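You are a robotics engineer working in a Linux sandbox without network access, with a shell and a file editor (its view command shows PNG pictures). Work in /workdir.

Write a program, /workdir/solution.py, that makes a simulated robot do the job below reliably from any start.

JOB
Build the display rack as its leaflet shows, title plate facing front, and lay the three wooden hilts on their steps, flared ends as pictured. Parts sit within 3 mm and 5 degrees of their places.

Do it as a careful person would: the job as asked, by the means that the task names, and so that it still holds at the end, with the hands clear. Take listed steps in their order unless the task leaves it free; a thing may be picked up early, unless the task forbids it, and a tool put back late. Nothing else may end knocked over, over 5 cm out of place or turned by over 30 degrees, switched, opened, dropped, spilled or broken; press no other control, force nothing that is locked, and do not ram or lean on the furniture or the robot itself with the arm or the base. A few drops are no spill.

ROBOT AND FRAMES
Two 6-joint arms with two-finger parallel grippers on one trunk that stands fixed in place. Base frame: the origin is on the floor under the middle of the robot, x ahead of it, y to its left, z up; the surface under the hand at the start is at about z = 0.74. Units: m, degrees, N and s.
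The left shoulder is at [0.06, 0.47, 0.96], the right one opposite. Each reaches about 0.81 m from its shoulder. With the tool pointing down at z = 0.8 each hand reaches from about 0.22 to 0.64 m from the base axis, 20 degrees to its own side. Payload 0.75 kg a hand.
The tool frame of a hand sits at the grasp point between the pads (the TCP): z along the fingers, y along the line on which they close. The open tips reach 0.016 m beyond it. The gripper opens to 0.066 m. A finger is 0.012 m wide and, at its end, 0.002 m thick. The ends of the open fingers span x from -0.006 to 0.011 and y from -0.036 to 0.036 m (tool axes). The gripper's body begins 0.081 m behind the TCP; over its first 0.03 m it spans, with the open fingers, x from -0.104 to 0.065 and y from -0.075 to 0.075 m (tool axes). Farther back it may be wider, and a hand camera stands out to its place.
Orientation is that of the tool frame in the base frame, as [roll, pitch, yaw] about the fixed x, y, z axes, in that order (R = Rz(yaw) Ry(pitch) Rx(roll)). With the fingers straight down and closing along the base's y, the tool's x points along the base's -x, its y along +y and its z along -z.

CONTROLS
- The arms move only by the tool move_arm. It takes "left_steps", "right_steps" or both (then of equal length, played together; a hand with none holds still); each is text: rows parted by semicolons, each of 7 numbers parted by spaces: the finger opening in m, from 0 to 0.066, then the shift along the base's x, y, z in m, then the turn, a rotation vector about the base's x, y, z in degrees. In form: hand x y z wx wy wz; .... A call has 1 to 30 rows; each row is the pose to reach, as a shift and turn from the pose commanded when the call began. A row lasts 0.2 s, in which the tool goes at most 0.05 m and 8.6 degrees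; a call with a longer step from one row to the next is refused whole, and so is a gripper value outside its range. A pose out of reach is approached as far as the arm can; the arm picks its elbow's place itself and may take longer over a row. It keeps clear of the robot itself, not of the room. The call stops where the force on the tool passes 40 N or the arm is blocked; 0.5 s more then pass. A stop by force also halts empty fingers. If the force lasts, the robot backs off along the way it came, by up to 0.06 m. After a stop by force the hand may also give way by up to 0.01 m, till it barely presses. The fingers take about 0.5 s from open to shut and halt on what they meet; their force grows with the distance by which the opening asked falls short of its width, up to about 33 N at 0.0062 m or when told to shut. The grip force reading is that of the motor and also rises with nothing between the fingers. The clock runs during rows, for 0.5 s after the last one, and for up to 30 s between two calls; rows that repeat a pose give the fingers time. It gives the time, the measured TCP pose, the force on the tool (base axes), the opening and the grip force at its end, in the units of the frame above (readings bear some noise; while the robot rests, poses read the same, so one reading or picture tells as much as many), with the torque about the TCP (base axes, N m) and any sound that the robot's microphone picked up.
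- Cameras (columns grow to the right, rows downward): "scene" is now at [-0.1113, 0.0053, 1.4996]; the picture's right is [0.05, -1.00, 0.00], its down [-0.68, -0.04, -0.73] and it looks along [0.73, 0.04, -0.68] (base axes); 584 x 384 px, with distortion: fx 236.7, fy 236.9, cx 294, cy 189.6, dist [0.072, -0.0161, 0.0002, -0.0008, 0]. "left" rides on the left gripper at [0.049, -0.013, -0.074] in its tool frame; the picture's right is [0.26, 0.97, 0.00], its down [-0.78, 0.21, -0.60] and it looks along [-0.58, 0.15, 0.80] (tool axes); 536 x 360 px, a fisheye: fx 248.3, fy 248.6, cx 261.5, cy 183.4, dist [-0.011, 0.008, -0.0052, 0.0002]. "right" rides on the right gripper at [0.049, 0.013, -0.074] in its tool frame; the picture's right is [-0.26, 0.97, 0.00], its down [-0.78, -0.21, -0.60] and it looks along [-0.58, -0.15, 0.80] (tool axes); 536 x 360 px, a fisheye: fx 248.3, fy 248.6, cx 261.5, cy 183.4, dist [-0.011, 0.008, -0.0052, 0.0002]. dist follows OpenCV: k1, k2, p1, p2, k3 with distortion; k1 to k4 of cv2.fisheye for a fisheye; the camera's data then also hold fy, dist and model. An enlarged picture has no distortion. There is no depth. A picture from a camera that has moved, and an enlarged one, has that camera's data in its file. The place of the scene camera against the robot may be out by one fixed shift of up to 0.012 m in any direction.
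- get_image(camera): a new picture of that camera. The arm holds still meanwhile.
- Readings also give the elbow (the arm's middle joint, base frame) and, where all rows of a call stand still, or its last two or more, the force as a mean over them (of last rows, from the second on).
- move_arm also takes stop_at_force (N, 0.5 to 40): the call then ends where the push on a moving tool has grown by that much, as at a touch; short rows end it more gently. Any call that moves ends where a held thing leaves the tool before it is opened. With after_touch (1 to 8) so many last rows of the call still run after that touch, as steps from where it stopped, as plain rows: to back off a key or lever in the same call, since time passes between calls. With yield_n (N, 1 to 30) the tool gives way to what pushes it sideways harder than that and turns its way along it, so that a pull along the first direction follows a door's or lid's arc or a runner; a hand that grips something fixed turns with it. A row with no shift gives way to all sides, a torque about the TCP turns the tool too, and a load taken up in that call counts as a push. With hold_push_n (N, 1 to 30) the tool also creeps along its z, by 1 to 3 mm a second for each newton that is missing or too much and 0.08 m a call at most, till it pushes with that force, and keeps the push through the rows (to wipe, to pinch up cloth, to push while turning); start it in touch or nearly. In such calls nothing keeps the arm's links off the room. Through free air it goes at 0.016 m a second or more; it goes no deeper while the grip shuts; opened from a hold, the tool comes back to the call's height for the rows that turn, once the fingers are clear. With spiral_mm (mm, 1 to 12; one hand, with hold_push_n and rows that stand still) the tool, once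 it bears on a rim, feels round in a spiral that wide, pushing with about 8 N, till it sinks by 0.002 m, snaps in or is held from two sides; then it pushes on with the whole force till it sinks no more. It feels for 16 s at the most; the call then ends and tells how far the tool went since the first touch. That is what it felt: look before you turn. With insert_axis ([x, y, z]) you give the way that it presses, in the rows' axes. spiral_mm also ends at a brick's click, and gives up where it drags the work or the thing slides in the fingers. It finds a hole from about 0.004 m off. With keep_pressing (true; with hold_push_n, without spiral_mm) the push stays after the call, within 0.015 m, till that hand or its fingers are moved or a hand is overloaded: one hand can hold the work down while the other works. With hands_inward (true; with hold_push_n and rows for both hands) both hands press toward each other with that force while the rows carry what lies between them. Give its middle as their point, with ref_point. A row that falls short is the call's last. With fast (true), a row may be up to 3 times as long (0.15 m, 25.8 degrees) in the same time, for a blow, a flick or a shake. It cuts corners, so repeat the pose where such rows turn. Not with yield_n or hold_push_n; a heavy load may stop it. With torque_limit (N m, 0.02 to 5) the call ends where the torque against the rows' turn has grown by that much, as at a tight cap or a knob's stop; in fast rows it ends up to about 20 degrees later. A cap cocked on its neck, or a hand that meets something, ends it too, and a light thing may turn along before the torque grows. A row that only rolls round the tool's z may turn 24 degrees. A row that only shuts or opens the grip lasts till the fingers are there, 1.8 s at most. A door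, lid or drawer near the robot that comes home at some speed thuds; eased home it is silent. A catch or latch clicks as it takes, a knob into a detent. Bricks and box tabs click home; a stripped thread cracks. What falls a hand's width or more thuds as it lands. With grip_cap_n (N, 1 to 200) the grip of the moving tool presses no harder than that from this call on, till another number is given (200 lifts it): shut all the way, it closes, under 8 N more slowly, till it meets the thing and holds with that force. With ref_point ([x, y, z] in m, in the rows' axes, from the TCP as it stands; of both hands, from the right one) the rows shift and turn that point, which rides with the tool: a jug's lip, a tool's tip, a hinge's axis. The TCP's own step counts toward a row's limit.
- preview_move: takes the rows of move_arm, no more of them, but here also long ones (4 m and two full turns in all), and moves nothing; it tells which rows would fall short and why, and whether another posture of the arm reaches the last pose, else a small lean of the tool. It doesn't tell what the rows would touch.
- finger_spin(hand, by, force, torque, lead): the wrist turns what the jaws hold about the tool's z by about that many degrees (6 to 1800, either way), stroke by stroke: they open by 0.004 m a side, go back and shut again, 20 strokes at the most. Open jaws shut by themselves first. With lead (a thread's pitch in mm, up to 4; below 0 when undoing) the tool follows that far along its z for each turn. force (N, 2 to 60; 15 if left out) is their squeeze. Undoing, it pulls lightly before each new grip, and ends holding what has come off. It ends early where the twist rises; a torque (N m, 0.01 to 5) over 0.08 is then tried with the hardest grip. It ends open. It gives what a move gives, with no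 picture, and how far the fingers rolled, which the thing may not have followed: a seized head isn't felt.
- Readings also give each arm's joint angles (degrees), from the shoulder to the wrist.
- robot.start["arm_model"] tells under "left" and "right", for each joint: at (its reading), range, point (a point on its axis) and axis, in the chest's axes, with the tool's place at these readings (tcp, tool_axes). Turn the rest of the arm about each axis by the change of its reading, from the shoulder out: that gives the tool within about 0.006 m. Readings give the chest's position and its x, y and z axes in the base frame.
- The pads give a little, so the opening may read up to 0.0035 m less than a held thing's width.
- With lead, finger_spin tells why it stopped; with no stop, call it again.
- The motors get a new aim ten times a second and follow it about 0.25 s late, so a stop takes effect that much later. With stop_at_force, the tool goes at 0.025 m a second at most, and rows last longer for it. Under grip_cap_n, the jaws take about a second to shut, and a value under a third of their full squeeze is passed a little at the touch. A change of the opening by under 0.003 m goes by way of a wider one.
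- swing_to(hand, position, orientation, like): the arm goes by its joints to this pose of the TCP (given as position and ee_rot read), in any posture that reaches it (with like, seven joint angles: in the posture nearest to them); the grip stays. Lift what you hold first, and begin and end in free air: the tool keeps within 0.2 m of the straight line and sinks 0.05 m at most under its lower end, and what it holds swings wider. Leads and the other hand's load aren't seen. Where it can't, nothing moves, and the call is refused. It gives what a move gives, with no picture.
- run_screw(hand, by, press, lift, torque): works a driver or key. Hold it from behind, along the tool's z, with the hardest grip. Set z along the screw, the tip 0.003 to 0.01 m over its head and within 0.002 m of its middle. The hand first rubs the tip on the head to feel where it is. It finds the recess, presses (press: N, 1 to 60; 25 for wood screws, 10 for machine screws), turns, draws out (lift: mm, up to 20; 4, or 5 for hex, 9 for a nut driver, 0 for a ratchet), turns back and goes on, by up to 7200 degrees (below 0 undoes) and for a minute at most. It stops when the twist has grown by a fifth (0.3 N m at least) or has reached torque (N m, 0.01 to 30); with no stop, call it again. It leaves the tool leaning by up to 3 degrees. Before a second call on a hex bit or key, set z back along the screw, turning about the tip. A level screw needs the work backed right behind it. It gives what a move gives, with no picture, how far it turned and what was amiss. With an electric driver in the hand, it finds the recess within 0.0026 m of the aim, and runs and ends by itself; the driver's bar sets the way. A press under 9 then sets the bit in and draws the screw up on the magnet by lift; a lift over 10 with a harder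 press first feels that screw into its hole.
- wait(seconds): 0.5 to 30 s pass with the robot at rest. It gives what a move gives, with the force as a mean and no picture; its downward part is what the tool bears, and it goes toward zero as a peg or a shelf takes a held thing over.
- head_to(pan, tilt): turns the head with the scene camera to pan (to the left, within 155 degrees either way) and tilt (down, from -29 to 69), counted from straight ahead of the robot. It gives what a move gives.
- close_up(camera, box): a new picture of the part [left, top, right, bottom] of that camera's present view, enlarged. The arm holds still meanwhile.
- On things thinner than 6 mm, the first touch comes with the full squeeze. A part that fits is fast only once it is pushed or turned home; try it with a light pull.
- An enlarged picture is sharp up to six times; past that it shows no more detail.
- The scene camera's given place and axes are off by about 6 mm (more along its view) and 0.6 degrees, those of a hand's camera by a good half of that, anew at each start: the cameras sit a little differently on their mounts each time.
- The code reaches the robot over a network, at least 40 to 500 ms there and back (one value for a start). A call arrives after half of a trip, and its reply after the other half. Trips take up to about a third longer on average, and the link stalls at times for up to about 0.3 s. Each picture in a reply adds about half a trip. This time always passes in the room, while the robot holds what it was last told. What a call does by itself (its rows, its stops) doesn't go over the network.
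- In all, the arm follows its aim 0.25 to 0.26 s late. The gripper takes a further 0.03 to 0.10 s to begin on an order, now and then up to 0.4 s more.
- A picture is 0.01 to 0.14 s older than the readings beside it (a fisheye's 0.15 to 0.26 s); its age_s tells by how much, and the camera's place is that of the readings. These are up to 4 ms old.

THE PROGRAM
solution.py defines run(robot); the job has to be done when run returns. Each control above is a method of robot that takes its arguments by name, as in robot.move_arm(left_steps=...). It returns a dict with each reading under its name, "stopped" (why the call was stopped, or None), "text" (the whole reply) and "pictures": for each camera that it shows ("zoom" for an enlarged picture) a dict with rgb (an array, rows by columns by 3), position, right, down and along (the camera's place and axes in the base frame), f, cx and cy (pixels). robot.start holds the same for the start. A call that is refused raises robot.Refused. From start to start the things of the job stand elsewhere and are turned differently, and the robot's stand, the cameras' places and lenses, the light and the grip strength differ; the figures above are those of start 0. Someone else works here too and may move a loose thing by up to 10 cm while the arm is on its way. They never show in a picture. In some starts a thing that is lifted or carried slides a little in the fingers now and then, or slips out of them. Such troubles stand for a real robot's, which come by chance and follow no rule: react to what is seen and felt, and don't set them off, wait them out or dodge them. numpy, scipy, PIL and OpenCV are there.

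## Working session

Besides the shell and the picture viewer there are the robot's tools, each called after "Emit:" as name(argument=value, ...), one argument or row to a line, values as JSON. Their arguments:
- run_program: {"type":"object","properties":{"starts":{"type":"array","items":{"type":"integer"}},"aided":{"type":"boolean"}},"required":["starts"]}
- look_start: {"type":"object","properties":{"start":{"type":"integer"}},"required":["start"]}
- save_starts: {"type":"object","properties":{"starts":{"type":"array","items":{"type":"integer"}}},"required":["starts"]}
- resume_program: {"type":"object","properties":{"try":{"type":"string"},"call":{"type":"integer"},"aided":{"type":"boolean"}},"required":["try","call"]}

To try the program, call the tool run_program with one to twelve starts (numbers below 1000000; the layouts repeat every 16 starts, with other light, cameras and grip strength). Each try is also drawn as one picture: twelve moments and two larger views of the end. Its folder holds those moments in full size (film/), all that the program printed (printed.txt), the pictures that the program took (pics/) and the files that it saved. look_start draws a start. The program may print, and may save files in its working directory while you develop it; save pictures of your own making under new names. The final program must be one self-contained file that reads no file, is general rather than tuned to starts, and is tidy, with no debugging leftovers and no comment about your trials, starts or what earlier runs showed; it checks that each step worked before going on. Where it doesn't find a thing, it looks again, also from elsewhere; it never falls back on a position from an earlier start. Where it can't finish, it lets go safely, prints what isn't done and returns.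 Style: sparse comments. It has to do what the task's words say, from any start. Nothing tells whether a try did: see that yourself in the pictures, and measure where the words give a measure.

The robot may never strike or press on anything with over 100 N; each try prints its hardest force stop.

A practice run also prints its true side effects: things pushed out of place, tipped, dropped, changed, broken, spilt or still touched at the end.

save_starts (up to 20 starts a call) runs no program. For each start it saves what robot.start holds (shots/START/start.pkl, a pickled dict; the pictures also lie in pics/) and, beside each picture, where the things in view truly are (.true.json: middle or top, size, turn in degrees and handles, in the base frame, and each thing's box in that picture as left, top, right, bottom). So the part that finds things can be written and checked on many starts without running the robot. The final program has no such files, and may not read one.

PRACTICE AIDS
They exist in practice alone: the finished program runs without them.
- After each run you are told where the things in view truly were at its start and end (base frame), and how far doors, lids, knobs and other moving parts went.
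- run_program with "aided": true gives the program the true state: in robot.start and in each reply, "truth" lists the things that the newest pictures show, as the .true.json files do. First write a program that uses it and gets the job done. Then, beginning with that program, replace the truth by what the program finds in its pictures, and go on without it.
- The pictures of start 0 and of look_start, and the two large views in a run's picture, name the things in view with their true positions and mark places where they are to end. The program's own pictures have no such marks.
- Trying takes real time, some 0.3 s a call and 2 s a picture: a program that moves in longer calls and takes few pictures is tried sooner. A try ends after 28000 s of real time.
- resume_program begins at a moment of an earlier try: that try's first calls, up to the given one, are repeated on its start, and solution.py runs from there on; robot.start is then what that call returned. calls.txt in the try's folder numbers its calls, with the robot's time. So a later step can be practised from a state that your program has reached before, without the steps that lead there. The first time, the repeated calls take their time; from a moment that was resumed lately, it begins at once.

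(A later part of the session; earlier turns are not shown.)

```bash
cd /workdir && cat src/f_kinds.py src/g_find.py
```

```text
# ---------------------------------------------------------------- sorts of parts

class Grasp:
    """The tool's pose in a part's frame. One that is askew becomes the square one if the part turns in the fingers."""

    def __init__(self, T, width, cost=0.0, square=None):
        self.T, self.width, self.cost, self.square = T, width, cost, square or self
        self.opening = min(width + 14, WIDEST)

    def turned(self, S):
        return Grasp(S @ self.T, self.width, self.cost)

    def open_fingers(self, *distances):
        return [finger for mm in distances for finger in fingers_at(backed(self.T, mm), self.opening)]


def pinching(point, R, depth):
    return pose(point, R) @ at(-TIP[0], 0, depth - TIP[2])


def backed(T, mm):
    return T @ at(0, 0, -mm)


class Kind:
    """How a part looks, how it can lie and where it can be pinched.

    colour: brightness range, redness and greenness, as logarithms against the mat.
    turns: the rotations that leave it the same. downs: directions that can point down at rest.
    pinches: point, closing axis, width, how far the tips pass the point, and cost.
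    blind: an axis along which it is hard to make out.
    """

    def __init__(self, name, count, shape, colour, turns, downs, pinches, homes=(), blind=(0, 0, 0)):
        self.name, self.count, self.shape, self.colour = name, count, shape, colour
        self.downs, self.pinches, self.homes, self.blind = downs, pinches, homes, blind
        self.turns = [pose(R=R) for R in turns]
        self.centre = (shape.points.min(0) + shape.points.max(0)) / 2
        self.radius = np.linalg.norm(shape.points - self.centre, axis=1).max()
        self.pitch = np.clip(self.radius / 25, 1.4 * MM, 3 * MM)
        self.last_seen = np.array([0, 0.35, 0])

    def grasps(self):
        found, own, turns = [], Obstacles(self.shape.solids), np.array(self.turns)
        for (point, axis, width, depth, cost), flip, k in itertools.product(self.pinches, SIDES, range(24)):
            z = rot(axis, 15 * k) @ align(np.round(axis), axis) @ np.roll(np.round(axis), 1)
            R = np.c_[np.cross(flip * axis, z), flip * axis, z]
            T = pinching(np.array(point) * MM, R, depth)
            sight = unit(self.centre - apply(T, nominal_mount(0)[:3, 3]))
            grasp = Grasp(T, width, cost + 6 * max(abs(sight @ self.blind) - 0.6, 0))
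            hand = fingers_at(T, width + 2) + grasp.open_fingers(12) + [(T, PALM_SHAPES[1])]
            twins = turns @ T
            if not any(np.abs(twins - g.T).max((1, 2)).min() < 1e-4 for g in found) and own.clearance(hand, MM, 0) > 0:
                found.append(grasp)
        return found

    def resting(self, R):
        return pose(-(R @ self.centre) * [1, 1, 0] - EZ * (self.shape.points @ R[2]).min(), R)

    def rests(self, downs):
        """Poses on the plane z = 0, turned in steps that the edge search can bridge."""
        poses = []
        for down in map(unit, downs):
            period = 360 / sum(np.allclose(S[:3, :3] @ down, down) for S in self.turns)
            count = int(np.ceil(np.radians(period) * self.radius / (3.2 * self.pitch))) if period > 20 else 1
            R = align(down, -EZ) if down[2] < 0.99 else rot(EX, 180)
            poses += [self.resting(rot(EZ, period * k / count) @ R) for k in range(count)]
        return poses

    def leanings(self):
        """More directions that may point down where the part leans on something."""
        if self.radius > 0.05:
            return [unit(d) + 0.17 * e for d in self.downs for e in (EX, -EX, EZ, -EZ) if abs(unit(d) @ e) < 0.5]
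        z, turn = 1 - (np.arange(70) + 0.5) / 35, np.arange(70) * 2.39996
        found = list(map(unit, self.downs))
        for d in np.c_[np.sqrt(1 - z * z) * np.cos(turn), np.sqrt(1 - z * z) * np.sin(turn), z]:
            if min(between(S[:3, :3] @ d, other) for other in found for S in self.turns) > 15:
                found.append(d)
        return found[len(self.downs):]

    def likeness(self, rgb, mat):
        """From 0 to 1: how like this part's colour each pixel is."""
        r, g, b = np.moveaxis(np.log((rgb + 6) / (np.float32(mat) + 6)), -1, 0)
        low, high, red, green = self.colour
        light = (r + g + b) / 3
        off = ((light - np.clip(light, low, high)) / 0.2) ** 2 + ((r - b - red) / 0.26) ** 2
        return np.exp(-0.5 * (off + ((g - (r + b) / 2 - green) / 0.14) ** 2) ** 2)


def sorts():
    def about(axis, count):
        return [rot(axis, 360 * k / count) for k in range(count)]

    def hilt(colour, look, x):
        return Kind(colour + " hilt", 1, hilt_shape(), look, about(EZ, 24), [(1, 0, -0.02)],
                    [((0, 0, -3), EY, 33, 9, 0)], [at(x, -310, 22) @ pose(R=rot(EX, 90 * s)) for s in SIDES])

    black = (-2.5, -0.75, -0.42, -0.04)
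    upright = Kind("upright", 2, upright_shape(), (-0.25, 0.7, -0.04, 0.02), about(EZ, 1), [-EZ, EY, -EY],
                   [((8, 0, 38), EY, 19, 4, 0), ((-15, 0, 25), EY, 19, 4, 0.8), ((42, 0, 70), EY, 19, 4, 1.2),
                    ((-50, 0, 15), EY, 19, 4, 3.0), ((55, 0, 20), EY, 19, 4, 2.0),
                    ((50, 0, 72), EX, 50, 4, 3.0), ((-52, 0, 15), EZ, 30, 4, 3.0)],
                   [at(57.5, y, 16) for y in (215, 285)])
    flips = about(EZ, 2) + [rot(EX, 180), rot(EY, 180)]
    across = [(EY, 24, 3, 0), (EZ, 13.6, 3, 0.5)] + [(rot(EX, 15 * s) @ EY, 25.2, 0.5, 12) for s in SIDES]
    rail = Kind("rail", 1, rail_shape(), (-0.4, 0.4, 0.33, 0.02), flips, [-EZ, EY],
                [((s, 0, 0), axis, width, depth, cost + (s / 90) ** 2) for s in (0, 28, 42, 60, 78, 104)
                 for axis, width, depth, cost in across], [at(112.5, -305, 16.8, 90)])
    peg = Kind("peg", 2, peg_shape(), black, about(EZ, 24), [-EZ, (1, 0, 0.09), EZ],
               [((0, 0, 53), EY, 14.8, 4, 0), ((0, 0, 36.5), EY, 11.3, 4, 0), ((0, 0, 22.5), EY, 20.8, 4, 1.5),
                ((0, 0, 10), EY, 7.2, 3, 0.8)])
    saddle = Kind("saddle", 6, saddle_shape(), black, about(EZ, 2), [-EZ, EY, EZ, EX, (0.684, 0, -0.73)],
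                  [((0, 0, 4), EY, 16, 2, 0), ((14, 0, 7), EY, 16, 3, 0.4), ((0, 0, 10), EX, 42, 3, 0.4),
                   ((0, 0, -6), EY, 9, 2, 1.0)] + [((18, 3.5 * j, 10), EZ, 20.2, 2, 1.5) for j in SIDES], blind=EX)
    plate = Kind("title plate", 1, plate_shape(), (-0.8, 0.7, 0.5, 0.2), about(EZ, 1), [EX, -EX],
                 [((0, 0, 20), EX, 2.9, 3, 0), ((0, 27, 19), EX, 2.9, 3, 1.0), ((0, -27, 19), EX, 2.9, 3, 1.0),
                  ((0, 20, 15), EZ, 30, 0.7, 1.0), ((0, -20, 15), EZ, 30, 0.7, 1.0)], [at(-152.5, 0, 0.5)])
    return [upright, rail, peg, saddle, plate, hilt("cream", (0.15, 0.9, -0.12, 0.0), -47.5),
            hilt("red", (-0.8, 0.1, 0.6, -0.32), 27.5), hilt("brown", (-0.9, -0.25, 0.02, -0.09), -122.5)]


# ---------------------------------------------------------------- finding parts

class Overhead(View):
    """What one eye saw of a rectangle of the table, redrawn as if it looked straight down."""

    def __init__(self, views, low, high, pitch):
        self.eye, self.pitch = views[0].frame.world[:3, 3], pitch
        x, y = np.meshgrid(np.arange(low[0], high[0], pitch), np.arange(high[1], low[1], -pitch))
        P = np.dstack([x, y, 0 * x])
        rgb, seen = np.zeros(P.shape, np.float32), np.zeros(x.shape, np.uint8)
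        for view in views:
            uv = view.project(P)
            here = view.inside(uv, 2)
            blur = round(0.3 * pitch * view.f[0] / self.eye[2], 1)
            rgb[here], seen[here] = lookup(view.smooth(blur * (blur > 0.5)), uv[here]), 1
        super().__init__(dict(rgb=rgb, f=self.eye[2] / pitch, cx=(self.eye[0] - low[0]) / pitch,
                              cy=(high[1] - self.eye[1]) / pitch), Frame(pose(self.eye, np.diag([1.0, -1, -1]))))
        self.ground, self.seen = P, cv2.erode(seen, np.ones((5, 5), np.uint8))

    def showing(self, things):
        """A mask that leaves out what these things cover."""
        P = self.ground[1::3, 1::3]
        covered = hidden(self.eye, P.reshape(-1, 3), things).reshape(P.shape[:2]).astype(np.uint8)
        covered = cv2.resize(covered, tuple(self.size), interpolation=cv2.INTER_NEAREST)
        return 1 - cv2.dilate(covered, np.ones((3, 3), np.uint8))

    def prepare(self, likeness):
        """Edge strength near each pixel for 16 directions, first of either sign and then darker inside."""
        self.alike = cv2.dilate(likeness.astype(np.float32), np.ones((5, 5), np.uint8)) * self.seen
        level = np.log(self.image + 12)
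        gx, gy = (cv2.Sobel(level, cv2.CV_32F, i, 1 - i, scale=1 / 8) for i in (1, 0))
        xx, xy, yy = ((a * b).mean(-1) for a, b in ((gx, gx), (gx, gy), (gy, gy)))
        maps = np.zeros((2, 16) + self.seen.shape, np.float32)
        for k in range(16):
            c, s = np.float32([np.cos(k * np.pi / 8), np.sin(k * np.pi / 8)])
            along = c * c * xx + 2 * c * s * xy + s * s * yy
            edge = along / (along + 5 * (xx + yy - along) + 0.04 ** 2) * self.alike
            for signed, e in enumerate((edge, edge * ((c * gx + s * gy).sum(-1) > 0))):
                maps[signed, k] = cv2.GaussianBlur(e, (0, 0), 0.9)
        self.maps = maps.ravel()
        return self

    def scores(self, shape, T, reach, spacing):
        """How well the edges of a shape fit at each shift of up to so many pixels."""
        thing = Frame(T, shape=shape)
        m = Marks(self, thing, [thing], spacing)
        steps, (w, h) = np.arange(-reach, reach + 1), self.size
        if len(m) < 8:
            return np.zeros((len(steps), len(steps)))
        turn = np.rint(np.arctan2(m.normal[:, 1], m.normal[:, 0]) * 8 / np.pi).astype(int) % 16
        index = (turn + 16 * (m.sign != 0)) * w * h + np.rint(m.uv).astype(int) @ [1, w]
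        found = self.maps.take(index[:, None] + (steps[:, None] * w + steps).ravel(), mode="clip")
        return (m.weight @ found / (m.weight.sum() + 2)).reshape(len(steps), -1)

    def proposals(self, kind, poses, spots, reach):
        """Scores and poses of the best fits round each spot, the best first."""
        out, n = [], int(reach / self.pitch) + 1
        for spot in spots:
            u, v = np.rint(self.project(spot)).astype(int)
            if self.alike[max(v - n, 0):v + n, max(u - n, 0):u + n].sum() * self.pitch ** 2 < 0.3 * kind.radius ** 2:
                continue
            starts = [shifted(T, spot) for T in poses]
            all_scores = np.array([self.scores(kind.shape, T, n, kind.radius / self.pitch / 4) for T in starts])
            for _ in range(6):
                k, i, j = np.unravel_index(all_scores.argmax(), all_scores.shape)
                scale = self.pitch * (1 - apply(starts[k], kind.centre)[2] / self.eye[2])
                out.append((all_scores[k, i, j], shifted(starts[k], np.array([j - n, n - i, 0]) * scale)))
                all_scores[:, max(i - 3, 0):i + 4, max(j - 3, 0):j + 4] = 0
        return sorted(out, key=lambda p: -p[0])


def grid(low, high, step):
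    x, y = (np.linspace(a, b, 1 + max(1, int(np.ceil((b - a) / step)))) for a, b in zip(low[:2], high[:2]))
    return np.array([(a, b, 0) for a in (x[1:] + x[:-1]) / 2 for b in (y[1:] + y[:-1]) / 2])


FLAT, TUMBLED, FALLEN = spread([2, 2, 0.4], [0.4, 0.4, 5]), spread(5, 7), spread([3, 7, 3], 4)
AREA = np.array([[-0.27, -0.56], [0.33, 0.54]])


class Part(Frame):
    def __init__(self, kind, T, sigma):
        super().__init__(T, None, kind.shape, kind.name)
        self.kind, self.placed, self.merit, self.misses = kind, False, 0.0, []
        self.loosen(sigma)

    @property
    def centre(self):
        return apply(self.world, self.kind.centre)

    def near(self, other, distance):
        return np.linalg.norm(self.centre - other.centre) < distance

    def loosen(self, sigma):
        """A prior about the part's middle, in the kit's axes."""
        return self.expect(carried(sigma, shifted(self.world, -self.centre)))

    def repeats(self, T):
        """A cost for trying a grasp that is like one that failed."""
        return 3 * sum(gap(T, M)[1] < 25 for M in self.misses)

    def rate(self, fit):
        """The merit, from 0 to 1, tells how well the edges and the colour bear the pose out."""
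        marks, self.merit = [m for m in fit.marks if m.thing is self], 0.0
        if marks:
            quality, count = fit.quality(self)
            whole = sum(len(Marks(m.view, self, [self])) for m in marks)
            alike = np.concatenate([np.maximum(*(self.kind.likeness(m.colours(2 * s * MM), m.view.mat) for s in SIDES))
                                    for m in marks])
            self.merit = quality * min(1, 2.5 * count / max(whole, 1), 2.0 * alike.mean(), count / 25)
        return self.merit


class Bench:
    """What is known of the things on the table, in the kit's frame."""

    def __init__(self, robot):
        self.robot, self.kinds = robot, sorts()
        self.mat, self.room = Frame(shape=mat_shape()), Frame(shape=room_shape())
        self.plinth = Frame(shape=plinth_shape())
        self.plinth.play = spread([0.4, 0.4, 0.02], [0.01, 0.01, 0.1])
        self.parts, self.refuted, self.head, self.whole = [], [], None, None

    @property
    def things(self):
        return [self.mat, self.plinth] + self.parts

    @property
    def blockers(self):
        return self.things + [self.room]

    def obstacles(self, without=(), more=()):
        return Obstacles(solids_of([(t.world, t.shape) for t in self.blockers if t not in without] + list(more)))

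    def loose(self, kind):
        return [p for p in self.parts if p.kind is kind and not p.placed]

    def missing(self, kind):
        return kind.count - sum(p.kind is kind for p in self.parts)

    def lose(self, part):
        self.parts.remove(part)
        part.kind.last_seen = part.centre

    def forget(self, parts):
        """Drops parts that may have been imagined. It takes a better fit to believe in them again."""
        self.parts = [p for p in self.parts if p not in parts]
        self.refuted += parts

    def balance(self, views):
        """Notes the mat's colour in views from one eye."""
        P = grid((-0.17, -0.42), (0.29, 0.41), 0.02) + EZ * MM
        P = P[~hidden(views[0].frame.world[:3, 3], P, self.blockers + views[0].bystanders)]
        seen = np.vstack([lookup(v.image, uv)[v.inside(uv)] for v in views for uv in [v.project(P)]])
        for view in views:
            view.mat = np.median(seen if len(seen) > 10 else view.image.reshape(-1, 3), axis=0)

    def zooms(self, view, P):
        """Enlarged pictures from the head that cover these points."""
        uv = view.project(P)
        uv = uv[view.inside(uv)]
        tile, low, high = view.size * 0.58 * view.f[0] / view.size[0], uv.min(0), uv.max(0)
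        counts = np.maximum(np.ceil(((high - low) / tile - 0.1) / 0.9), 1).astype(int)
        last = np.clip(high - tile, 0, view.size - tile)
        corners = map(np.array, itertools.product(*map(np.linspace, np.minimum(low, last), last, counts)))
        corners = [c for c in corners if ((uv >= c) & (uv < c + tile)).all(1).sum() > 3]
        boxes = [np.r_[c, c + tile].astype(int).tolist() for c in corners]
        return [View(self.robot.close_up(camera="scene", box=box)["pictures"]["zoom"], view.frame) for box in boxes]

    def close_up(self, point, bystanders):
        """The sharpest picture from the head round this point."""
        reply = self.robot.close_up(camera="scene", box=self.whole.box(point))
        view = View(reply["pictures"]["zoom"], self.head.expect(spread(0.5, 0.04)))
        view.bystanders = bystanders
        return view

    def find_kit(self):
        """Fixes the kit's frame. Returns the pose of the robot's base in it."""
        kit = Shape(0)
        kit.rows, kit.solids = self.mat.shape.rows[:8] + self.plinth.shape.rows, self.plinth.shape.solids
        kit = Kind("kit", 1, kit, None, [], [], [])
        for pan, tilt in ((0, 47), (0, 40), (15, 52), (-15, 52)):
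            self.robot.head_to(pan=pan, tilt=tilt)
            picture = self.robot.get_image(camera="scene")["pictures"]["scene"]
            guess = shifted(camera_pose(picture), [-0.5, 0, -0.752])
            self.head = Frame(guess)
            self.whole = View(picture, self.head)
            plan = Overhead([self.whole], (-0.55, -0.75), (0.6, 0.75), 0.004)
            plan.prepare(plan.seen)
            poses = [at(0, 0, 0, yaw) for yaw in np.arange(-12, 13, 2)]
            for _, T in plan.proposals(kit, poses, grid((-0.21, -0.21), (0.21, 0.21), 0.14), 0.072)[:8]:
                self.head.T = inv(T) @ guess
                placing = carried(spread([4, 4, 2], [0.2, 0.2, 1.5]), self.head.T)
                self.head.expect(np.diag(spread(6, 0.6) ** 2) + placing)
                if Fit([self.whole], self.things, self.things, [self.head]).search().refine().quality()[0] > 0.42:
                    return self.head.T @ inv(camera_pose(picture))
        raise Trouble("the plinth is nowhere to be seen")

    def photograph(self, bystanders):
        views = self.zooms(self.whole, grid(*AREA, 0.04))
        for view in views:
            view.bystanders = bystanders
        self.head.expect(4 * self.head.cov + np.diag(spread(0.5, 0.05) ** 2))
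        Fit(views, self.things, self.blockers, [self.head]).search(2).refine()
        self.balance(views)
        return views

    def supported(self, kind, T, eye):
        """The pose moved along the line of sight onto the plinth, the mat or the table."""
        centre = apply(T, kind.centre)
        for level, thing in ((PLINTH_TOP, self.plinth), (0.0, self.mat), (TABLE, None)):
            move = (centre - eye) * level * MM / (centre[2] - eye[2])
            under = (centre + move) * [1, 1, 0] + EZ * (level - 1) * MM
            if thing is None or thing.shape.solids[0].distance(under) < 0:
                return shifted(T, move)

    def perched(self, kind, T, eye):
        """The pose moved up the line of sight till it is clear of what it may have fallen on."""
        obstacles, up = self.obstacles(), unit(eye - apply(T, kind.centre))
        poses = (shifted(T, mm * MM * up) for mm in range(0, 52, 4))
        return next((P for P in poses if obstacles.clearance([(P, kind.shape)], 0.0, -3 * MM) > -3 * MM), T)

    def examine(self, kind, T, views, sigma):
        part = Part(kind, T, sigma)
        part.rate(Fit(views, [part], self.blockers + [part], [part]).search(2, 400).refine((2.0, 0.9)))
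        if part.merit > 0.45:
            afloat = self.obstacles().clearance([(part.world, part.shape)])
            part.merit -= 0.02 * max(afloat / MM - 3, 0)
        return part

    def overlaps(self, part):
        others = Obstacles(solids_of((p.world, p.shape) for p in self.parts + [self.plinth]))
        twin = any(p.near(part, 12 * MM) for p in self.parts)
        printed = self.room.shape.solids[-1].distance(part.centre) < 2 * MM
        return twin or printed or (part.merit < 0.76 and others.clearance([(part.world, part.shape)], 0.0) < -3 * MM)

    def candidates(self, kind, views, area, downs, sigma):
        """Fitted guesses at parts of this kind in the area that lie with one of these sides down."""
        border = kind.radius + 0.06
        plan = Overhead(views, area[0] - border, area[1] + border, kind.pitch)
        known = [p for p in self.parts if p.kind.colour == kind.colour] + views[0].bystanders
        plan.prepare(kind.likeness(plan.image, views[0].mat) * plan.showing(known))
        step = np.clip(0.16 * plan.eye[2], 0.05, 0.12)
        proposals = plan.proposals(kind, kind.rests(downs), grid(*area, step), step / 2)
        found, tried, most = [], [], 14 + 5 * self.missing(kind)
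        for score, T in proposals:
            T = self.supported(kind, T, plan.eye)
            centre = apply(T, kind.centre)
            rivals = sum(np.linalg.norm(centre - c) < 0.6 * kind.radius for c in tried)
            if score > max(0.22, 0.55 * proposals[0][0]) and rivals < 3 + len(downs) // 3 and len(tried) < most:
                tried.append(centre)
                T = self.perched(kind, T, plan.eye) if sigma is TUMBLED else T
                found.append(self.examine(kind, T, views, sigma))
        return found

    def hunt(self, kinds, views, area=AREA, thorough=False, enough=0.6):
        """Adds the missing parts of these kinds, and those that could be taken for them, that the views show."""
        kinds = [k for k in self.kinds if any(k.colour == other.colour for other in kinds)]
        self.adopt([self.examine(k, T, views, spread([1, 1, 0.4], [0.4, 0.4, 1]))
                    for k in kinds if self.missing(k) for T in k.homes], max(enough, 0.6))
        found = []
        for kind in filter(self.missing, kinds):
            found += self.candidates(kind, views, area, kind.downs if thorough else kind.downs[:2], FLAT)
        self.adopt(found, max(enough, 0.7) if thorough else enough)
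        for kind in filter(self.missing, kinds) if thorough else ():
            found += self.candidates(kind, views, area, kind.downs + kind.leanings(), TUMBLED)
        self.adopt(found, enough)

    def adopt(self, found, enough):
        for part in sorted(found, key=lambda p: -p.merit):
            doubted = sum(p.kind is part.kind and p.near(part, 15 * MM) for p in self.refuted)
            if part.merit > enough + 0.1 * doubted and self.missing(part.kind) and not self.overlaps(part):
                self.parts.append(part)
```

```bash
cd /workdir && cat src/i_job.py | head -330
```

```text
# ---------------------------------------------------------------- the job

STILL = spread([0.45, 0.3, 0.45], [0.6, 0.9, 0.6])
SNUG = spread([1.5, 0.5, 1.5], [1.2, 3, 1.2])
SLID = spread([6, 0.6, 6], [2, 13, 2])


class Job:
    def __init__(self, robot):
        self.robot, self.bench = robot, Bench(robot)
        self.arms = {}
        for side in SIDES:
            Arm(robot, side, self.arms)
        self.goals = leaflet(self.bench.kinds, self.bench.plinth)

    # -- getting about

    def obstacles(self, arm):
        other = self.arms[-arm.side]
        return self.bench.obstacles([arm.held], other.body(other.q))

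    def go(self, arm, T, opening=None):
        q = arm.solve(T, margin=0.0)
        if q is None:
            raise Trouble("the %s arm doesn't reach that far" % arm.name)
        arm.follow(arm.route(q, self.obstacles(arm), opening), opening=opening)

    def park(self, arm):
        if not arm.resting:
            arm.follow(arm.route(arm.rest, self.obstacles(arm)))

    def move_by(self, arm, *shifts, **options):
        """Takes the first of these shifts that the arm can make."""
        for shift in shifts:
            T = shifted(arm.tool.world, shift)
            if arm.line(T) is not None:
                return arm.glide(T, **options)

    def stand_off(self, arm, T, opening):
        """A pose behind a grasp from which the hand can look before it is near anything."""
        obstacles, poses = self.obstacles(arm), [backed(T, mm) for mm in (BACK_OFF, 60, 80, 100, 30)]
        poses = [P for P in poses if arm.line(P, T) is not None] or [T]
        return max(poses, key=lambda P: obstacles.clearance(arm.hand(P, opening), 15 * MM))

    def withdraw(self, arm):
        back = -arm.tool.world[:3, 2]
        self.move_by(arm, back * BACK_OFF * MM, back * 25 * MM, 30 * MM * EZ, touching=True)

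    # -- seeing

    def silhouette(self, *arms):
        return [Frame(T, shape=shape, grow=2 * MM) for arm in arms
                for T, shape in arm.hand(arm.tool.world, arm.width) + arm.limbs(arm.q)]

    def locate(self, arm, view, landmarks):
        """Fits a hand's camera to things that stand still."""
        doubt = arm.doubt
        view.bystanders = arm.fingers + self.silhouette(self.arms[-arm.side])
        for arm.doubt in (doubt, 9 * doubt):
            arm.predict()
            fit = Fit([view], landmarks, self.bench.blockers, [arm.camera])
            if np.sqrt(np.diag(arm.expected)[:3].max()) * view.f[0] > 0.37:
                fit.search()
            quality, count = fit.refine().quality()
            if quality > 0.45:
                return True
            if count < 150:
                break
        arm.doubt = doubt
        arm.predict()
        return False

    def look(self, arm, parts=(), goal=None):
        """Fits the cameras and the parts within their priors. At a goal the head and the idle hand look too."""
        bench, other, views, free, located = self.bench, self.arms[-arm.side], [], list(parts), []
        landmarks = [t for t in bench.things if t not in parts]
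        if goal:
            views.append(bench.close_up(goal.focus, self.silhouette(*self.arms.values())))
            free += [bench.head] + goal.expect_hosts()
        if goal and other.resting:
            view = other.picture(goal.focus)
            if self.locate(other, view, landmarks):
                views, located = views + [view], [other]
        views.insert(0, arm.picture(goal.focus if goal and arm.resting else None))
        located += [arm] * self.locate(arm, views[0], landmarks)
        for part in parts:
            Fit(views, [part], bench.blockers, [part]).search(3, 800)
        fit = Fit(views, bench.things, bench.blockers, [a.camera for a in located] + free).refine()
        for a in located:
            a.learn()
        for view in views:
            bench.balance([view])
        for part in parts:
            part.rate(fit)
        return fit

    def look_at_held(self, arm, goal=None):
        start = arm.held.T
        self.refit(arm, self.look(arm, [arm.expect_held(STILL, start)], goal), start)

    def refit(self, arm, fit, start):
        """Takes the part to sit in the fingers as it did, unless another pose fits clearly better."""
        part = arm.held
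        best = part.merit, part.T
        for sigma, doubt, enough, count, least in ((SNUG, 0.03, 0.72, 800, 0), (SLID, 0.06, 0.6, 3000, 35)):
            if best[0] < enough and fit.quality(part)[1] >= least:
                arm.expect_held(sigma, start)
                part.rate(Fit(fit.views, [part], self.bench.blockers, [part]).search(4, count).refine())
                best = (part.merit, part.T) if part.merit > best[0] + doubt else best
        part.merit, part.T = best

    def stand_back(self):
        for arm in self.arms.values():
            self.park(arm)

    def inspect(self, goal, part):
        """Looks at a part near its seat with the hands out of the way."""
        self.stand_back()
        self.look(self.arms[1], [part.loosen(spread(3, 3))], goal)

    def survey(self, kinds):
        self.stand_back()
        views = self.bench.photograph(self.silhouette(*self.arms.values()))
        self.bench.hunt(kinds, views)
        return views

    def get_bearings(self):
        for arm in self.arms.values():
            arm.follow([arm.rest])
        base = self.bench.find_kit()
        for arm in self.arms.values():
            arm.base = base
            arm.place(arm.q)
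        self.survey(self.bench.kinds)
        for arm in self.arms.values():
            arm.overlook(np.array([10, -40 * arm.side, 80]) * MM)
            for x, y, yaw, tilt in ((-0.12, 0.2, 0, 5), (-0.06, 0.26, 80, 20), (-0.1, 0.13, -80, -20)):
                T = pose([x, y * arm.side, 0.2], rot(EZ, yaw * arm.side) @ rot(EY, -tilt) @ DOWN)
                if arm.solve(T) is not None:
                    self.go(arm, T)
                    view = self.look(arm).views[0]
                    if arm.mount_quality < 0.85:
                        arm.calibrate(view)
            self.park(arm)

    def search(self, goal):
        """Looks for parts: from the head, also in the seat into which one may have fallen, then with the hands."""
        bench, kind = self.bench, goal.kind
        views = self.survey([kind])
        bench.adopt([bench.examine(kind, goal.world, views, FALLEN)], 0.55)
        for area in (kind.last_seen[:2] + [[-0.12], [0.12]], AREA):
            if not bench.loose(kind):
                bench.hunt([kind], views, area, thorough=True, enough=0.55)
        spots = grid((-0.26, -0.5), (0.24, 0.52), 0.17)
        for spot in sorted(spots, key=lambda p: np.linalg.norm(p[:2] - kind.last_seen[:2])):
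            if bench.loose(kind):
                return
            for arm in sorted(self.arms.values(), key=lambda a: -a.side * spot[1]):
                T = self.vantage(arm, spot)
                if T is not None:
                    self.park(self.arms[-arm.side])
                    self.go(arm, T, WIDEST)
                    bench.hunt([kind], self.look(arm).views, spot[:2] + [[-0.11], [0.11]], thorough=True, enough=0.55)
                    break
        if not bench.loose(kind):
            raise Trouble("no %s is to be found" % kind.name)

    def vantage(self, arm, spot, distance=0.25):
        """A pose of the tool from which the camera looks down on the spot."""
        options, obstacles = [], self.obstacles(arm)
        for yaw, lean in itertools.product(range(0, 360, 30), (-40, -20, 0, 20)):
            R = rot(EZ, yaw) @ rot(EX, 180 + lean)
            T = pose(spot, R) @ pose(-distance * unit([0, -0.25, 1])) @ arm.tool.T
            options.append((0.3 * strain(arm, T) + ((lean + 14) / 25) ** 2, T))

        def exact(low, T, _):
            return (low if obstacles.clearance(arm.body(arm.solve(T, margin=0.02), WIDEST)) > 25 * MM else NEVER), T

        return cheapest(options, exact)[1]

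    def sight(self, arm, part):
        """Whether a loose part still lies as it did. If not, the view is searched for it."""
        bench, before = self.bench, part.world
        views = self.look(arm, [part.loosen(spread(2.5, 2.5))]).views
        if part.merit < 0.6:
            bench.parts.remove(part)
            again = bench.examine(part.kind, before, views, TUMBLED)
            if again.merit > part.merit + 0.04:
                part.T, part.merit = again.T, again.merit
            count, reach = len(bench.parts), 0.015 if part.merit > 0.48 else 0.12
            bench.hunt([part.kind], views, part.centre[:2] + [[-reach], [reach]], True, max(0.55, part.merit + 0.07))
            if any(p.near(part, part.kind.radius) for p in bench.parts[count:]):
                return False
            if part.merit < 0.45 or not bench.missing(part.kind):
                bench.forget([part])
                return False
            bench.parts.append(part)
        distance, turn = gap(before @ pose(part.kind.centre), part.world @ pose(part.kind.centre))
        return distance < 8 * MM and turn < 10

    # -- taking and giving

    def approach(self, arm, part, grasp):
        """Gets onto the line of the grasp, goes nearer along it and looks again."""
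        T = part.world @ grasp.T
        x, y, z = apply(inv(T), arm.tool.world[:3, 3]) / MM
        if np.hypot(x, y) > 4:
            arm.glide(backed(T, max(-z, 20)))
        arm.glide(backed(T, 20))
        self.look(arm, [part.loosen(spread(0.8, 0.7))])
        if part.merit < 0.3:
            self.miss(arm, part, grasp)

    def miss(self, arm, part, grasp):
        part.misses.append(grasp.T)
        arm.grip(grasp.opening)
        self.withdraw(arm)
        raise Trouble("the %s wasn't caught" % part.name)

    def close_on(self, arm, part, grasp):
        for back in (9, 3, 0):
            arm.glide(backed(part.world @ grasp.T, back), rest=back == 0)
        T = part.world @ grasp.T
        if gap(arm.tool.world, T)[0] > 1.5 * MM:
            arm.inch(arm.tool.world[:3, 3], [T[:3, 3]], T[:3, 2])
        arm.grip(0)
        if not max(EMPTY, 0.85 * grasp.square.width - 2) < arm.width < grasp.width + 1.4:
            self.miss(arm, part, grasp)
        grasp = grasp.square if arm.width < grasp.square.width + 1.4 else grasp
        between_fingers = inv(arm.tool.world) @ T
        part.parent, part.T = arm.camera, arm.tool.T @ pose(between_fingers[:3, 3] * [1, 0, 1]) @ inv(grasp.T)
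        arm.held = part

    def pick(self, arm, part, grasp, goal):
        engaged = goal.engaged(part)
        self.park(self.arms[-arm.side])
        self.go(arm, self.stand_off(arm, part.world @ grasp.T, grasp.opening), grasp.opening)
        if not self.sight(arm, part):
            part.kind.last_seen = part.centre
            return
        self.approach(arm, part, grasp)
        self.close_on(arm, part, grasp)
        if not engaged:
            self.move_by(arm, 22 * MM * EZ, 12 * MM * EZ, speed=0.25, touching=True)
            self.move_by(arm, 50 * MM * EZ, 25 * MM * EZ)
        self.look_at_held(arm, goal if engaged else None)

    def let_go(self, arm, by=10):
        part, arm.held = arm.held, None
        if part.parent is arm.camera:
            part.attach(None)
        arm.relax()
        arm.grip(min(arm.width + by, WIDEST))
        self.withdraw(arm)

    def hand_over(self, giver, X, grasp):
        taker, part = self.arms[-giver.side], giver.held
        self.park(taker)
        self.go(giver, giver.tool_for(X))
        self.look_at_held(giver)
        self.go(taker, self.stand_off(taker, part.world @ grasp.T, grasp.opening), grasp.opening)
        start = part.T
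        fit = self.look(taker, [part.loosen(spread(1, 0.7))])
        if part.merit < 0.4:
            self.refit(giver, fit, start)
        if gap(start, part.T)[1] > 8:
            return
        self.approach(taker, part, grasp)
        self.close_on(taker, part, grasp)
        self.let_go(giver, 14)
        self.park(giver)
        self.look_at_held(taker)

    def put_down(self, arm, goal):
        """Lays what the hand holds on a free spot, turned much as it is needed, to be found and taken anew."""
        part, kind, obstacles = arm.held, arm.held.kind, self.obstacles(arm)
        shoulder, options = apply(arm.base, arm.chain.shoulder), []
        for down, yaw in itertools.product(kind.downs[:2], range(0, 360, 30)):
            down = min((part.world[:3, :3] @ S[:3, :3] @ unit(down) for S in kind.turns), key=lambda d: d[2])
            R = align(down, -EZ) @ part.world[:3, :3]
            rest = kind.resting(rot(EZ, yaw + np.degrees(np.arctan2(R[0, 1], R[1, 1]))) @ R)
            turn = min(gap(rest @ S, goal.world)[1] for S in kind.turns) / 30 + between(down, -EZ) / 60
            for spot in grid((-0.14, -0.39), (0.29, 0.37), 0.04):
                X = shifted(rest, spot + 3 * MM * EZ)
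                far = (np.linalg.norm((spot - shoulder)[:2]) - 0.44) / 0.08
                body = [(shifted(X, 7 * MM * EZ), kind.shape)]
                if abs(far) < 3 and obstacles.clearance(body, 5 * MM, 4 * MM) > 4 * MM:
                    effort = sum(strain(arm, arm.tool_for(shifted(X, up * EZ))) for up in (0, 0.05))
                    options.append((turn + far ** 2 + effort, X))

        def exact(cost, X, _):
            body = arm.hand(arm.tool_for(X), arm.width + 10) + [(shifted(X, 7 * MM * EZ), part.shape)]
            return cost + 3 * tight(obstacles, body), X

        X = cheapest(options, exact, most=300)[1]
        if X is not None:
            self.go(arm, arm.tool_for(shifted(X, 0.05 * EZ)))
            arm.glide(arm.tool_for(shifted(X, -3 * MM * EZ)), 0.25, touching=True)
        self.let_go(arm)
        self.bench.lose(part)

    # -- setting in

    def slant(self, arm, goal):
        """A sideways drift for the approach that keeps the big joints turning one way and the part clear."""
        q, obstacles = arm.solve(arm.tool_for(goal.before(0)), margin=0.0), self.obstacles(arm)
        if q is None:
            raise Trouble("the %s arm doesn't reach the place" % arm.name)
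        rates = np.linalg.inv(arm.motion(q, apply(goal.before(0), goal.nose)))[:3, :3]

        def worth(u):
            margin = np.abs(rates @ (goal.way - u)) / np.linalg.norm(np.cross(rates, goal.way), axis=1)
            X = goal.before(14, 14 * MM * u)
            room = obstacles.clearance([(X, goal.kind.shape)] + arm.hand(arm.tool_for(X), arm.width), 5 * MM)
            return min(margin.min(), 0.2) + 0.08 * room / MM

        return max((0.22 * rot(goal.way, a) @ EX for a in range(0, 360, 30)), key=worth)

    def stir(self, arm, goal, due):
        ring = [goal.across(60 * k) * goal.catch * (0.4 + k / 14) for k in range(13)]
        moves = [goal.before(0, r) @ inv(goal.before(0)) for r in ring]
        arm.stir(apply(arm.held.world, goal.nose), due, goal.way, moves)

    def enter(self, arm, goal, bias):
        """Brings the nose into the hole, stirring it where it bears on the rim."""
        part, way = arm.held, goal.way
        u = self.slant(arm, goal) * goal.leaves
        for attempt in range(9):
```

```bash
cd /workdir && cat src/i_job.py | tail -n +331
```

```text
            aim = bias + goal.across(137.5 * attempt) * 0.75 * np.sqrt(max(attempt - 1, 0))

            def stop(mm):
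                return goal.before(mm, (aim + u * max(mm - 1, 0)) * MM)

            def lag():
                return (due - apply(part.world, goal.nose)) @ way / MM

            arm.glide(arm.tool_for(stop(goal.lead_in)), touching=True)
            arm.glide(arm.tool_for(stop(7.5)), 0.15, rest=1, touching=not goal.leaves)
            self.look_at_held(arm, goal)
            if part.merit < 0.35:
                raise Trouble("the %s can't be seen in the fingers" % part.name)
            nose = apply(part.world, goal.nose)
            if gap(part.world, stop(7.5))[1] > goal.skew:
                continue
            for stage in ([4.5], [2]):
                targets = [apply(stop(mm), goal.nose) for mm in stage]
                due = arm.inch(nose, targets if goal.leaves else [nose + way * (way @ (targets[0] - nose))], way)
                nose = due + 0.55 * (apply(part.world, goal.nose) - due)
            if np.linalg.norm(np.cross(nose - targets[0], way)) > goal.catch:
                continue
            aside = (nose - targets[0]) * (not goal.leaves)
            for stage in goal.probes:
                nose = due = arm.inch(nose, [apply(stop(mm), goal.nose) + aside for mm in stage], way)
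                if lag() > goal.give:
                    self.stir(arm, goal, due)
                if lag() > goal.give:
                    break
            else:
                return
        raise Trouble("the %s doesn't go in" % part.name)

    def press_home(self, arm, goal):
        for push, near in ((4, 1.5), (6, 2), (8, 3)):
            shift = goal.way * (goal.error(arm.held.world)[0] + push) * MM
            due = apply(arm.held.world, goal.nose) + shift
            self.move_by(arm, shift, speed=0.1, touching=True)
            if push > 4:
                self.stir(arm, goal, due)
            arm.relax()
            self.look_at_held(arm, goal)
            short = goal.error(arm.held.world)[0]
            if short < near:
                return short > -3
        return False

    def slide_home(self, arm, goal):
        """Keeps the fingers on the line through the windows. Where the rail binds, it eases off and tries higher."""
        part, way, binds, fresh = arm.held, goal.way, 0, 0
        for _ in range(30):
            if fresh <= 0 or goal.error(part.world)[0] < 8:
                self.look_at_held(arm, goal)
                fresh = 3
            short = goal.error(part.world)[0]
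            if abs(short) < goal.tolerance:
                return True
            local = apply(inv(part.world), apply(arm.tool.world, TIP * MM)) * EX
            held, line = apply(part.world, local), apply(goal.world, local) - way * short * MM
            step = way * np.clip(short, -12, 12) * MM
            target = held + 0.6 * (line + EZ * (0, 2, -1, 3.5)[binds] * MM - held)
            due = arm.inch(held, [target + step * s for s in (0.5, 1)], way)
            fresh -= 1
            if (due - apply(part.world, local)) @ unit(step) > 4 * MM:
                binds, fresh = binds + 1, 0
                arm.relax()
                self.move_by(arm, -3 * MM * unit(step), speed=0.15, touching=True)
                if binds > 3:
                    break
        raise Trouble("the rail binds")

    def push_home(self, goal, part):
        """Pushes the rail along with shut fingertips: held fast, it would bind between the two windows."""
        sign, extra = np.sign(goal.short(part)), 0.0
        way = goal.way * sign

        def end():
            return goal.ends(part)[int(sign < 0)]

        def touching(point):
            return pose(point - R @ tip, R)

        arm, R, tip = Planner(self.bench, self.arms, goal).prod(end(), way, abs(goal.short(part)))
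        self.park(self.arms[-arm.side])
        self.go(arm, touching(end() - 20 * MM * way), 0)
        self.look(arm, [part.loosen(spread(1, 0.5))], goal)
        arm.glide(touching(end() - 6 * MM * way))
        self.look(arm, [part.loosen(spread(1, 0.5))], goal)
        for _ in range(18):
            rest = sign * goal.short(part)
            if rest < 0.5 * MM or goal.stage([part]) is not goal:
                break
            step = min(rest - 2.5 * MM, 12 * MM) if rest > 5 * MM else rest - 0.2 * MM
            target = end() + way * (step + extra)
            arm.glide(touching(target - 2 * MM * way), 0.12, touching=True)
            if rest < 5 * MM:
                for share in (0.6, 1):
                    point = apply(arm.tool.world, tip)
                    arm.inch(point, [point + share * way * (way @ (target - point))], way)
            reached = apply(arm.tool.world, tip)
            part.T = shifted(part.T, way * max(way @ (reached - end()) - extra, 0))
            arm.glide(touching(reached - 5 * MM * way), 0.15, touching=True)
            self.look(arm, [part.loosen(spread([0.5, 2, 0.5], 0.4))], goal)
            extra = np.clip(way @ (reached - end()), -2 * MM, 3 * MM)
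        self.withdraw(arm)
        arm.grip(30)

    def insert(self, arm, goal):
        part, bias = arm.held, np.zeros(3)
        for _ in range(3):
            if goal.error(part.world)[0] > goal.depth - 3:
                self.enter(arm, goal, bias)
            if (self.press_home if goal.firm else self.slide_home)(arm, goal):
                return
            # A long tenon that leans has one end in its slot and the other on the rim.
            lean = np.cross(goal.way, logr(part.world[:3, :3] @ goal.world[:3, :3].T))
            bias = bias + unit(lean) * (part.kind.radius > 0.04 and np.linalg.norm(lean) > 0.05)
            arm.glide(arm.tool_for(goal.before(8)), touching=True)
        raise Trouble("the %s jams" % part.name)

    def lay(self, arm, goal):
        """Centres the hilt and lowers it till it all but lies in its saddles: under a push it would slide along."""
        part = arm.held
        for attempt in range(10):
            if not attempt or gap(part.world, goal.world)[1] > goal.skew:
                arm.glide(arm.tool_for(goal.before(0)), 0.3, rest=1, touching=True)
            else:
                arm.inch(part.world[:3, 3], [goal.before(2 - goal.depth)[:3, 3]], goal.way)
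            self.look_at_held(arm, goal)
            short, aside = goal.error(part.world)
            if short < 3 and (np.abs(aside) < [2, 0.9, 1]).all():
                return
        if short > 6:
            raise Trouble("the %s doesn't come down on its saddles" % part.name)

    def set_in(self, arm, goal):
        part = arm.held
        if not goal.engaged(part):
            high = arm.tool_for(goal.before(35))
            self.go(arm, high if arm.solve(high) is not None else arm.tool_for(goal.before(20)))
            self.look_at_held(arm, goal)
        (self.lay if isinstance(goal, Cradle) else self.insert)(arm, goal)
        self.let_go(arm)
        self.look(arm, [part.loosen(spread(1.2, 1.2))], goal)

    # -- the steps

    def advance(self, goal):
        """Does what comes next for this goal."""
        arm, parts = next((a for a in self.arms.values() if a.held), None), self.bench.loose(goal.kind)
        if isinstance(goal, Tie):
            part = parts[0]
            self.let_go(arm) if arm else self.push_home(goal, part)
        elif arm is None:
            return self.fetch(goal, parts)
        else:
            part = arm.held
            if not goal.engaged(part) and not self.ready(arm, goal):
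                return
            self.park(self.arms[-arm.side])
            self.set_in(arm, goal)
        if part.merit < 0.4:
            self.inspect(goal, part)
        self.judge(goal, part)

    def fetch(self, goal, parts):
        planner = Planner(self.bench, self.arms, goal)
        plan = planner.fetch(parts) or planner.snatch(parts)
        if plan is None:
            self.bench.forget(parts)
            raise Trouble("no hand gets at the %s" % goal.kind.name)
        self.pick(*plan, goal)
        arm, part, grasp = plan
        if arm.held and grasp.square is not grasp and (arm.width > grasp.square.width + 1.4 or part.merit < 0.55):
            self.put_down(arm, goal)

    def judge(self, goal, part, slack=0.0):
        if part.merit < 0.4:
            self.bench.lose(part)
        elif goal.met(part, slack):
            goal.book(part)

    def ready(self, arm, goal):
        """Whether the grasp will do for the goal. If not, the part changes hands or is laid down."""
        part, planner = arm.held, Planner(self.bench, self.arms, goal)
        grasp = Grasp(inv(part.world) @ arm.tool.world, arm.width + 1)
        plan = planner.onward(arm, grasp, 1)[1]
        plan = planner.onward(arm, grasp, 2)[1] if plan is None else plan
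        if plan is None:
            self.put_down(arm, goal)
        elif isinstance(plan, tuple):
            self.hand_over(arm, *plan)
        else:
            part.T = part.T @ inv(plan)
            return True

    def recover(self, goal, give_up):
        """Forgets a part that has slipped out. Giving up, the hand parts with what it holds."""
        for arm in self.arms.values():
            if arm.held and arm.width < EMPTY:
                self.bench.lose(arm.held)
                arm.held = None
                arm.grip(30)
            if arm.held and give_up:
                self.let_go(arm) if goal.engaged(arm.held) else self.put_down(arm, goal)

    def achieve(self, goal):
        troubles, shaken, known = 0, False, 1
        for _ in range(25):
            try:
                if shaken:
                    self.recover(goal, troubles % 2 == 0)
                    shaken = False
                    if isinstance(goal, Hole) and troubles % 2 == 0:
                        self.review(goal.host)
                if len(self.bench.loose(goal.kind)) < known:
                    self.search(goal)
                parts = self.bench.loose(goal.kind)
                known = len(parts)
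                self.advance(goal.stage(parts))
                if goal.part:
                    return
            except Trouble as trouble:
                print("%s: %s" % (goal.name, trouble))
                troubles, shaken = troubles + 1, True
                if troubles > 6 or goal.host.part is None:
                    break
        raise Trouble("the %s isn't in place" % goal.name)

    def work(self):
        self.get_bearings()
        for goal in self.goals:
            self.achieve(goal)
        for goal in self.goals:
            if isinstance(goal, Cradle):
                self.review(goal)

    def review(self, goal):
        """Sees that a part is still in its place, and puts it back if it isn't."""
        part = goal.reopen()
        self.inspect(goal, part)
        self.judge(goal, part, 0.7)
        if not goal.part:
            self.achieve(goal)

    def retire(self):
        """Lays down whatever is still held and takes the hands away."""
        for goal in [g for g in self.goals if g.part is None][:1] * 2:
            with contextlib.suppress(Trouble):
                self.recover(goal, True)
        for arm in self.arms.values():
            with contextlib.suppress(Trouble):
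                if arm.held:
                    self.let_go(arm)
                self.park(arm)


def run(robot):
    job = Job(robot)
    try:
        job.work()
        print("The rack is built.")
    except (Trouble, robot.Refused, ValueError, LookupError, cv2.error) as trouble:
        print("Stopped: %s. Not done: %s." % (trouble, ", ".join(g.name for g in job.goals if g.part is None)))
    job.retire()
```

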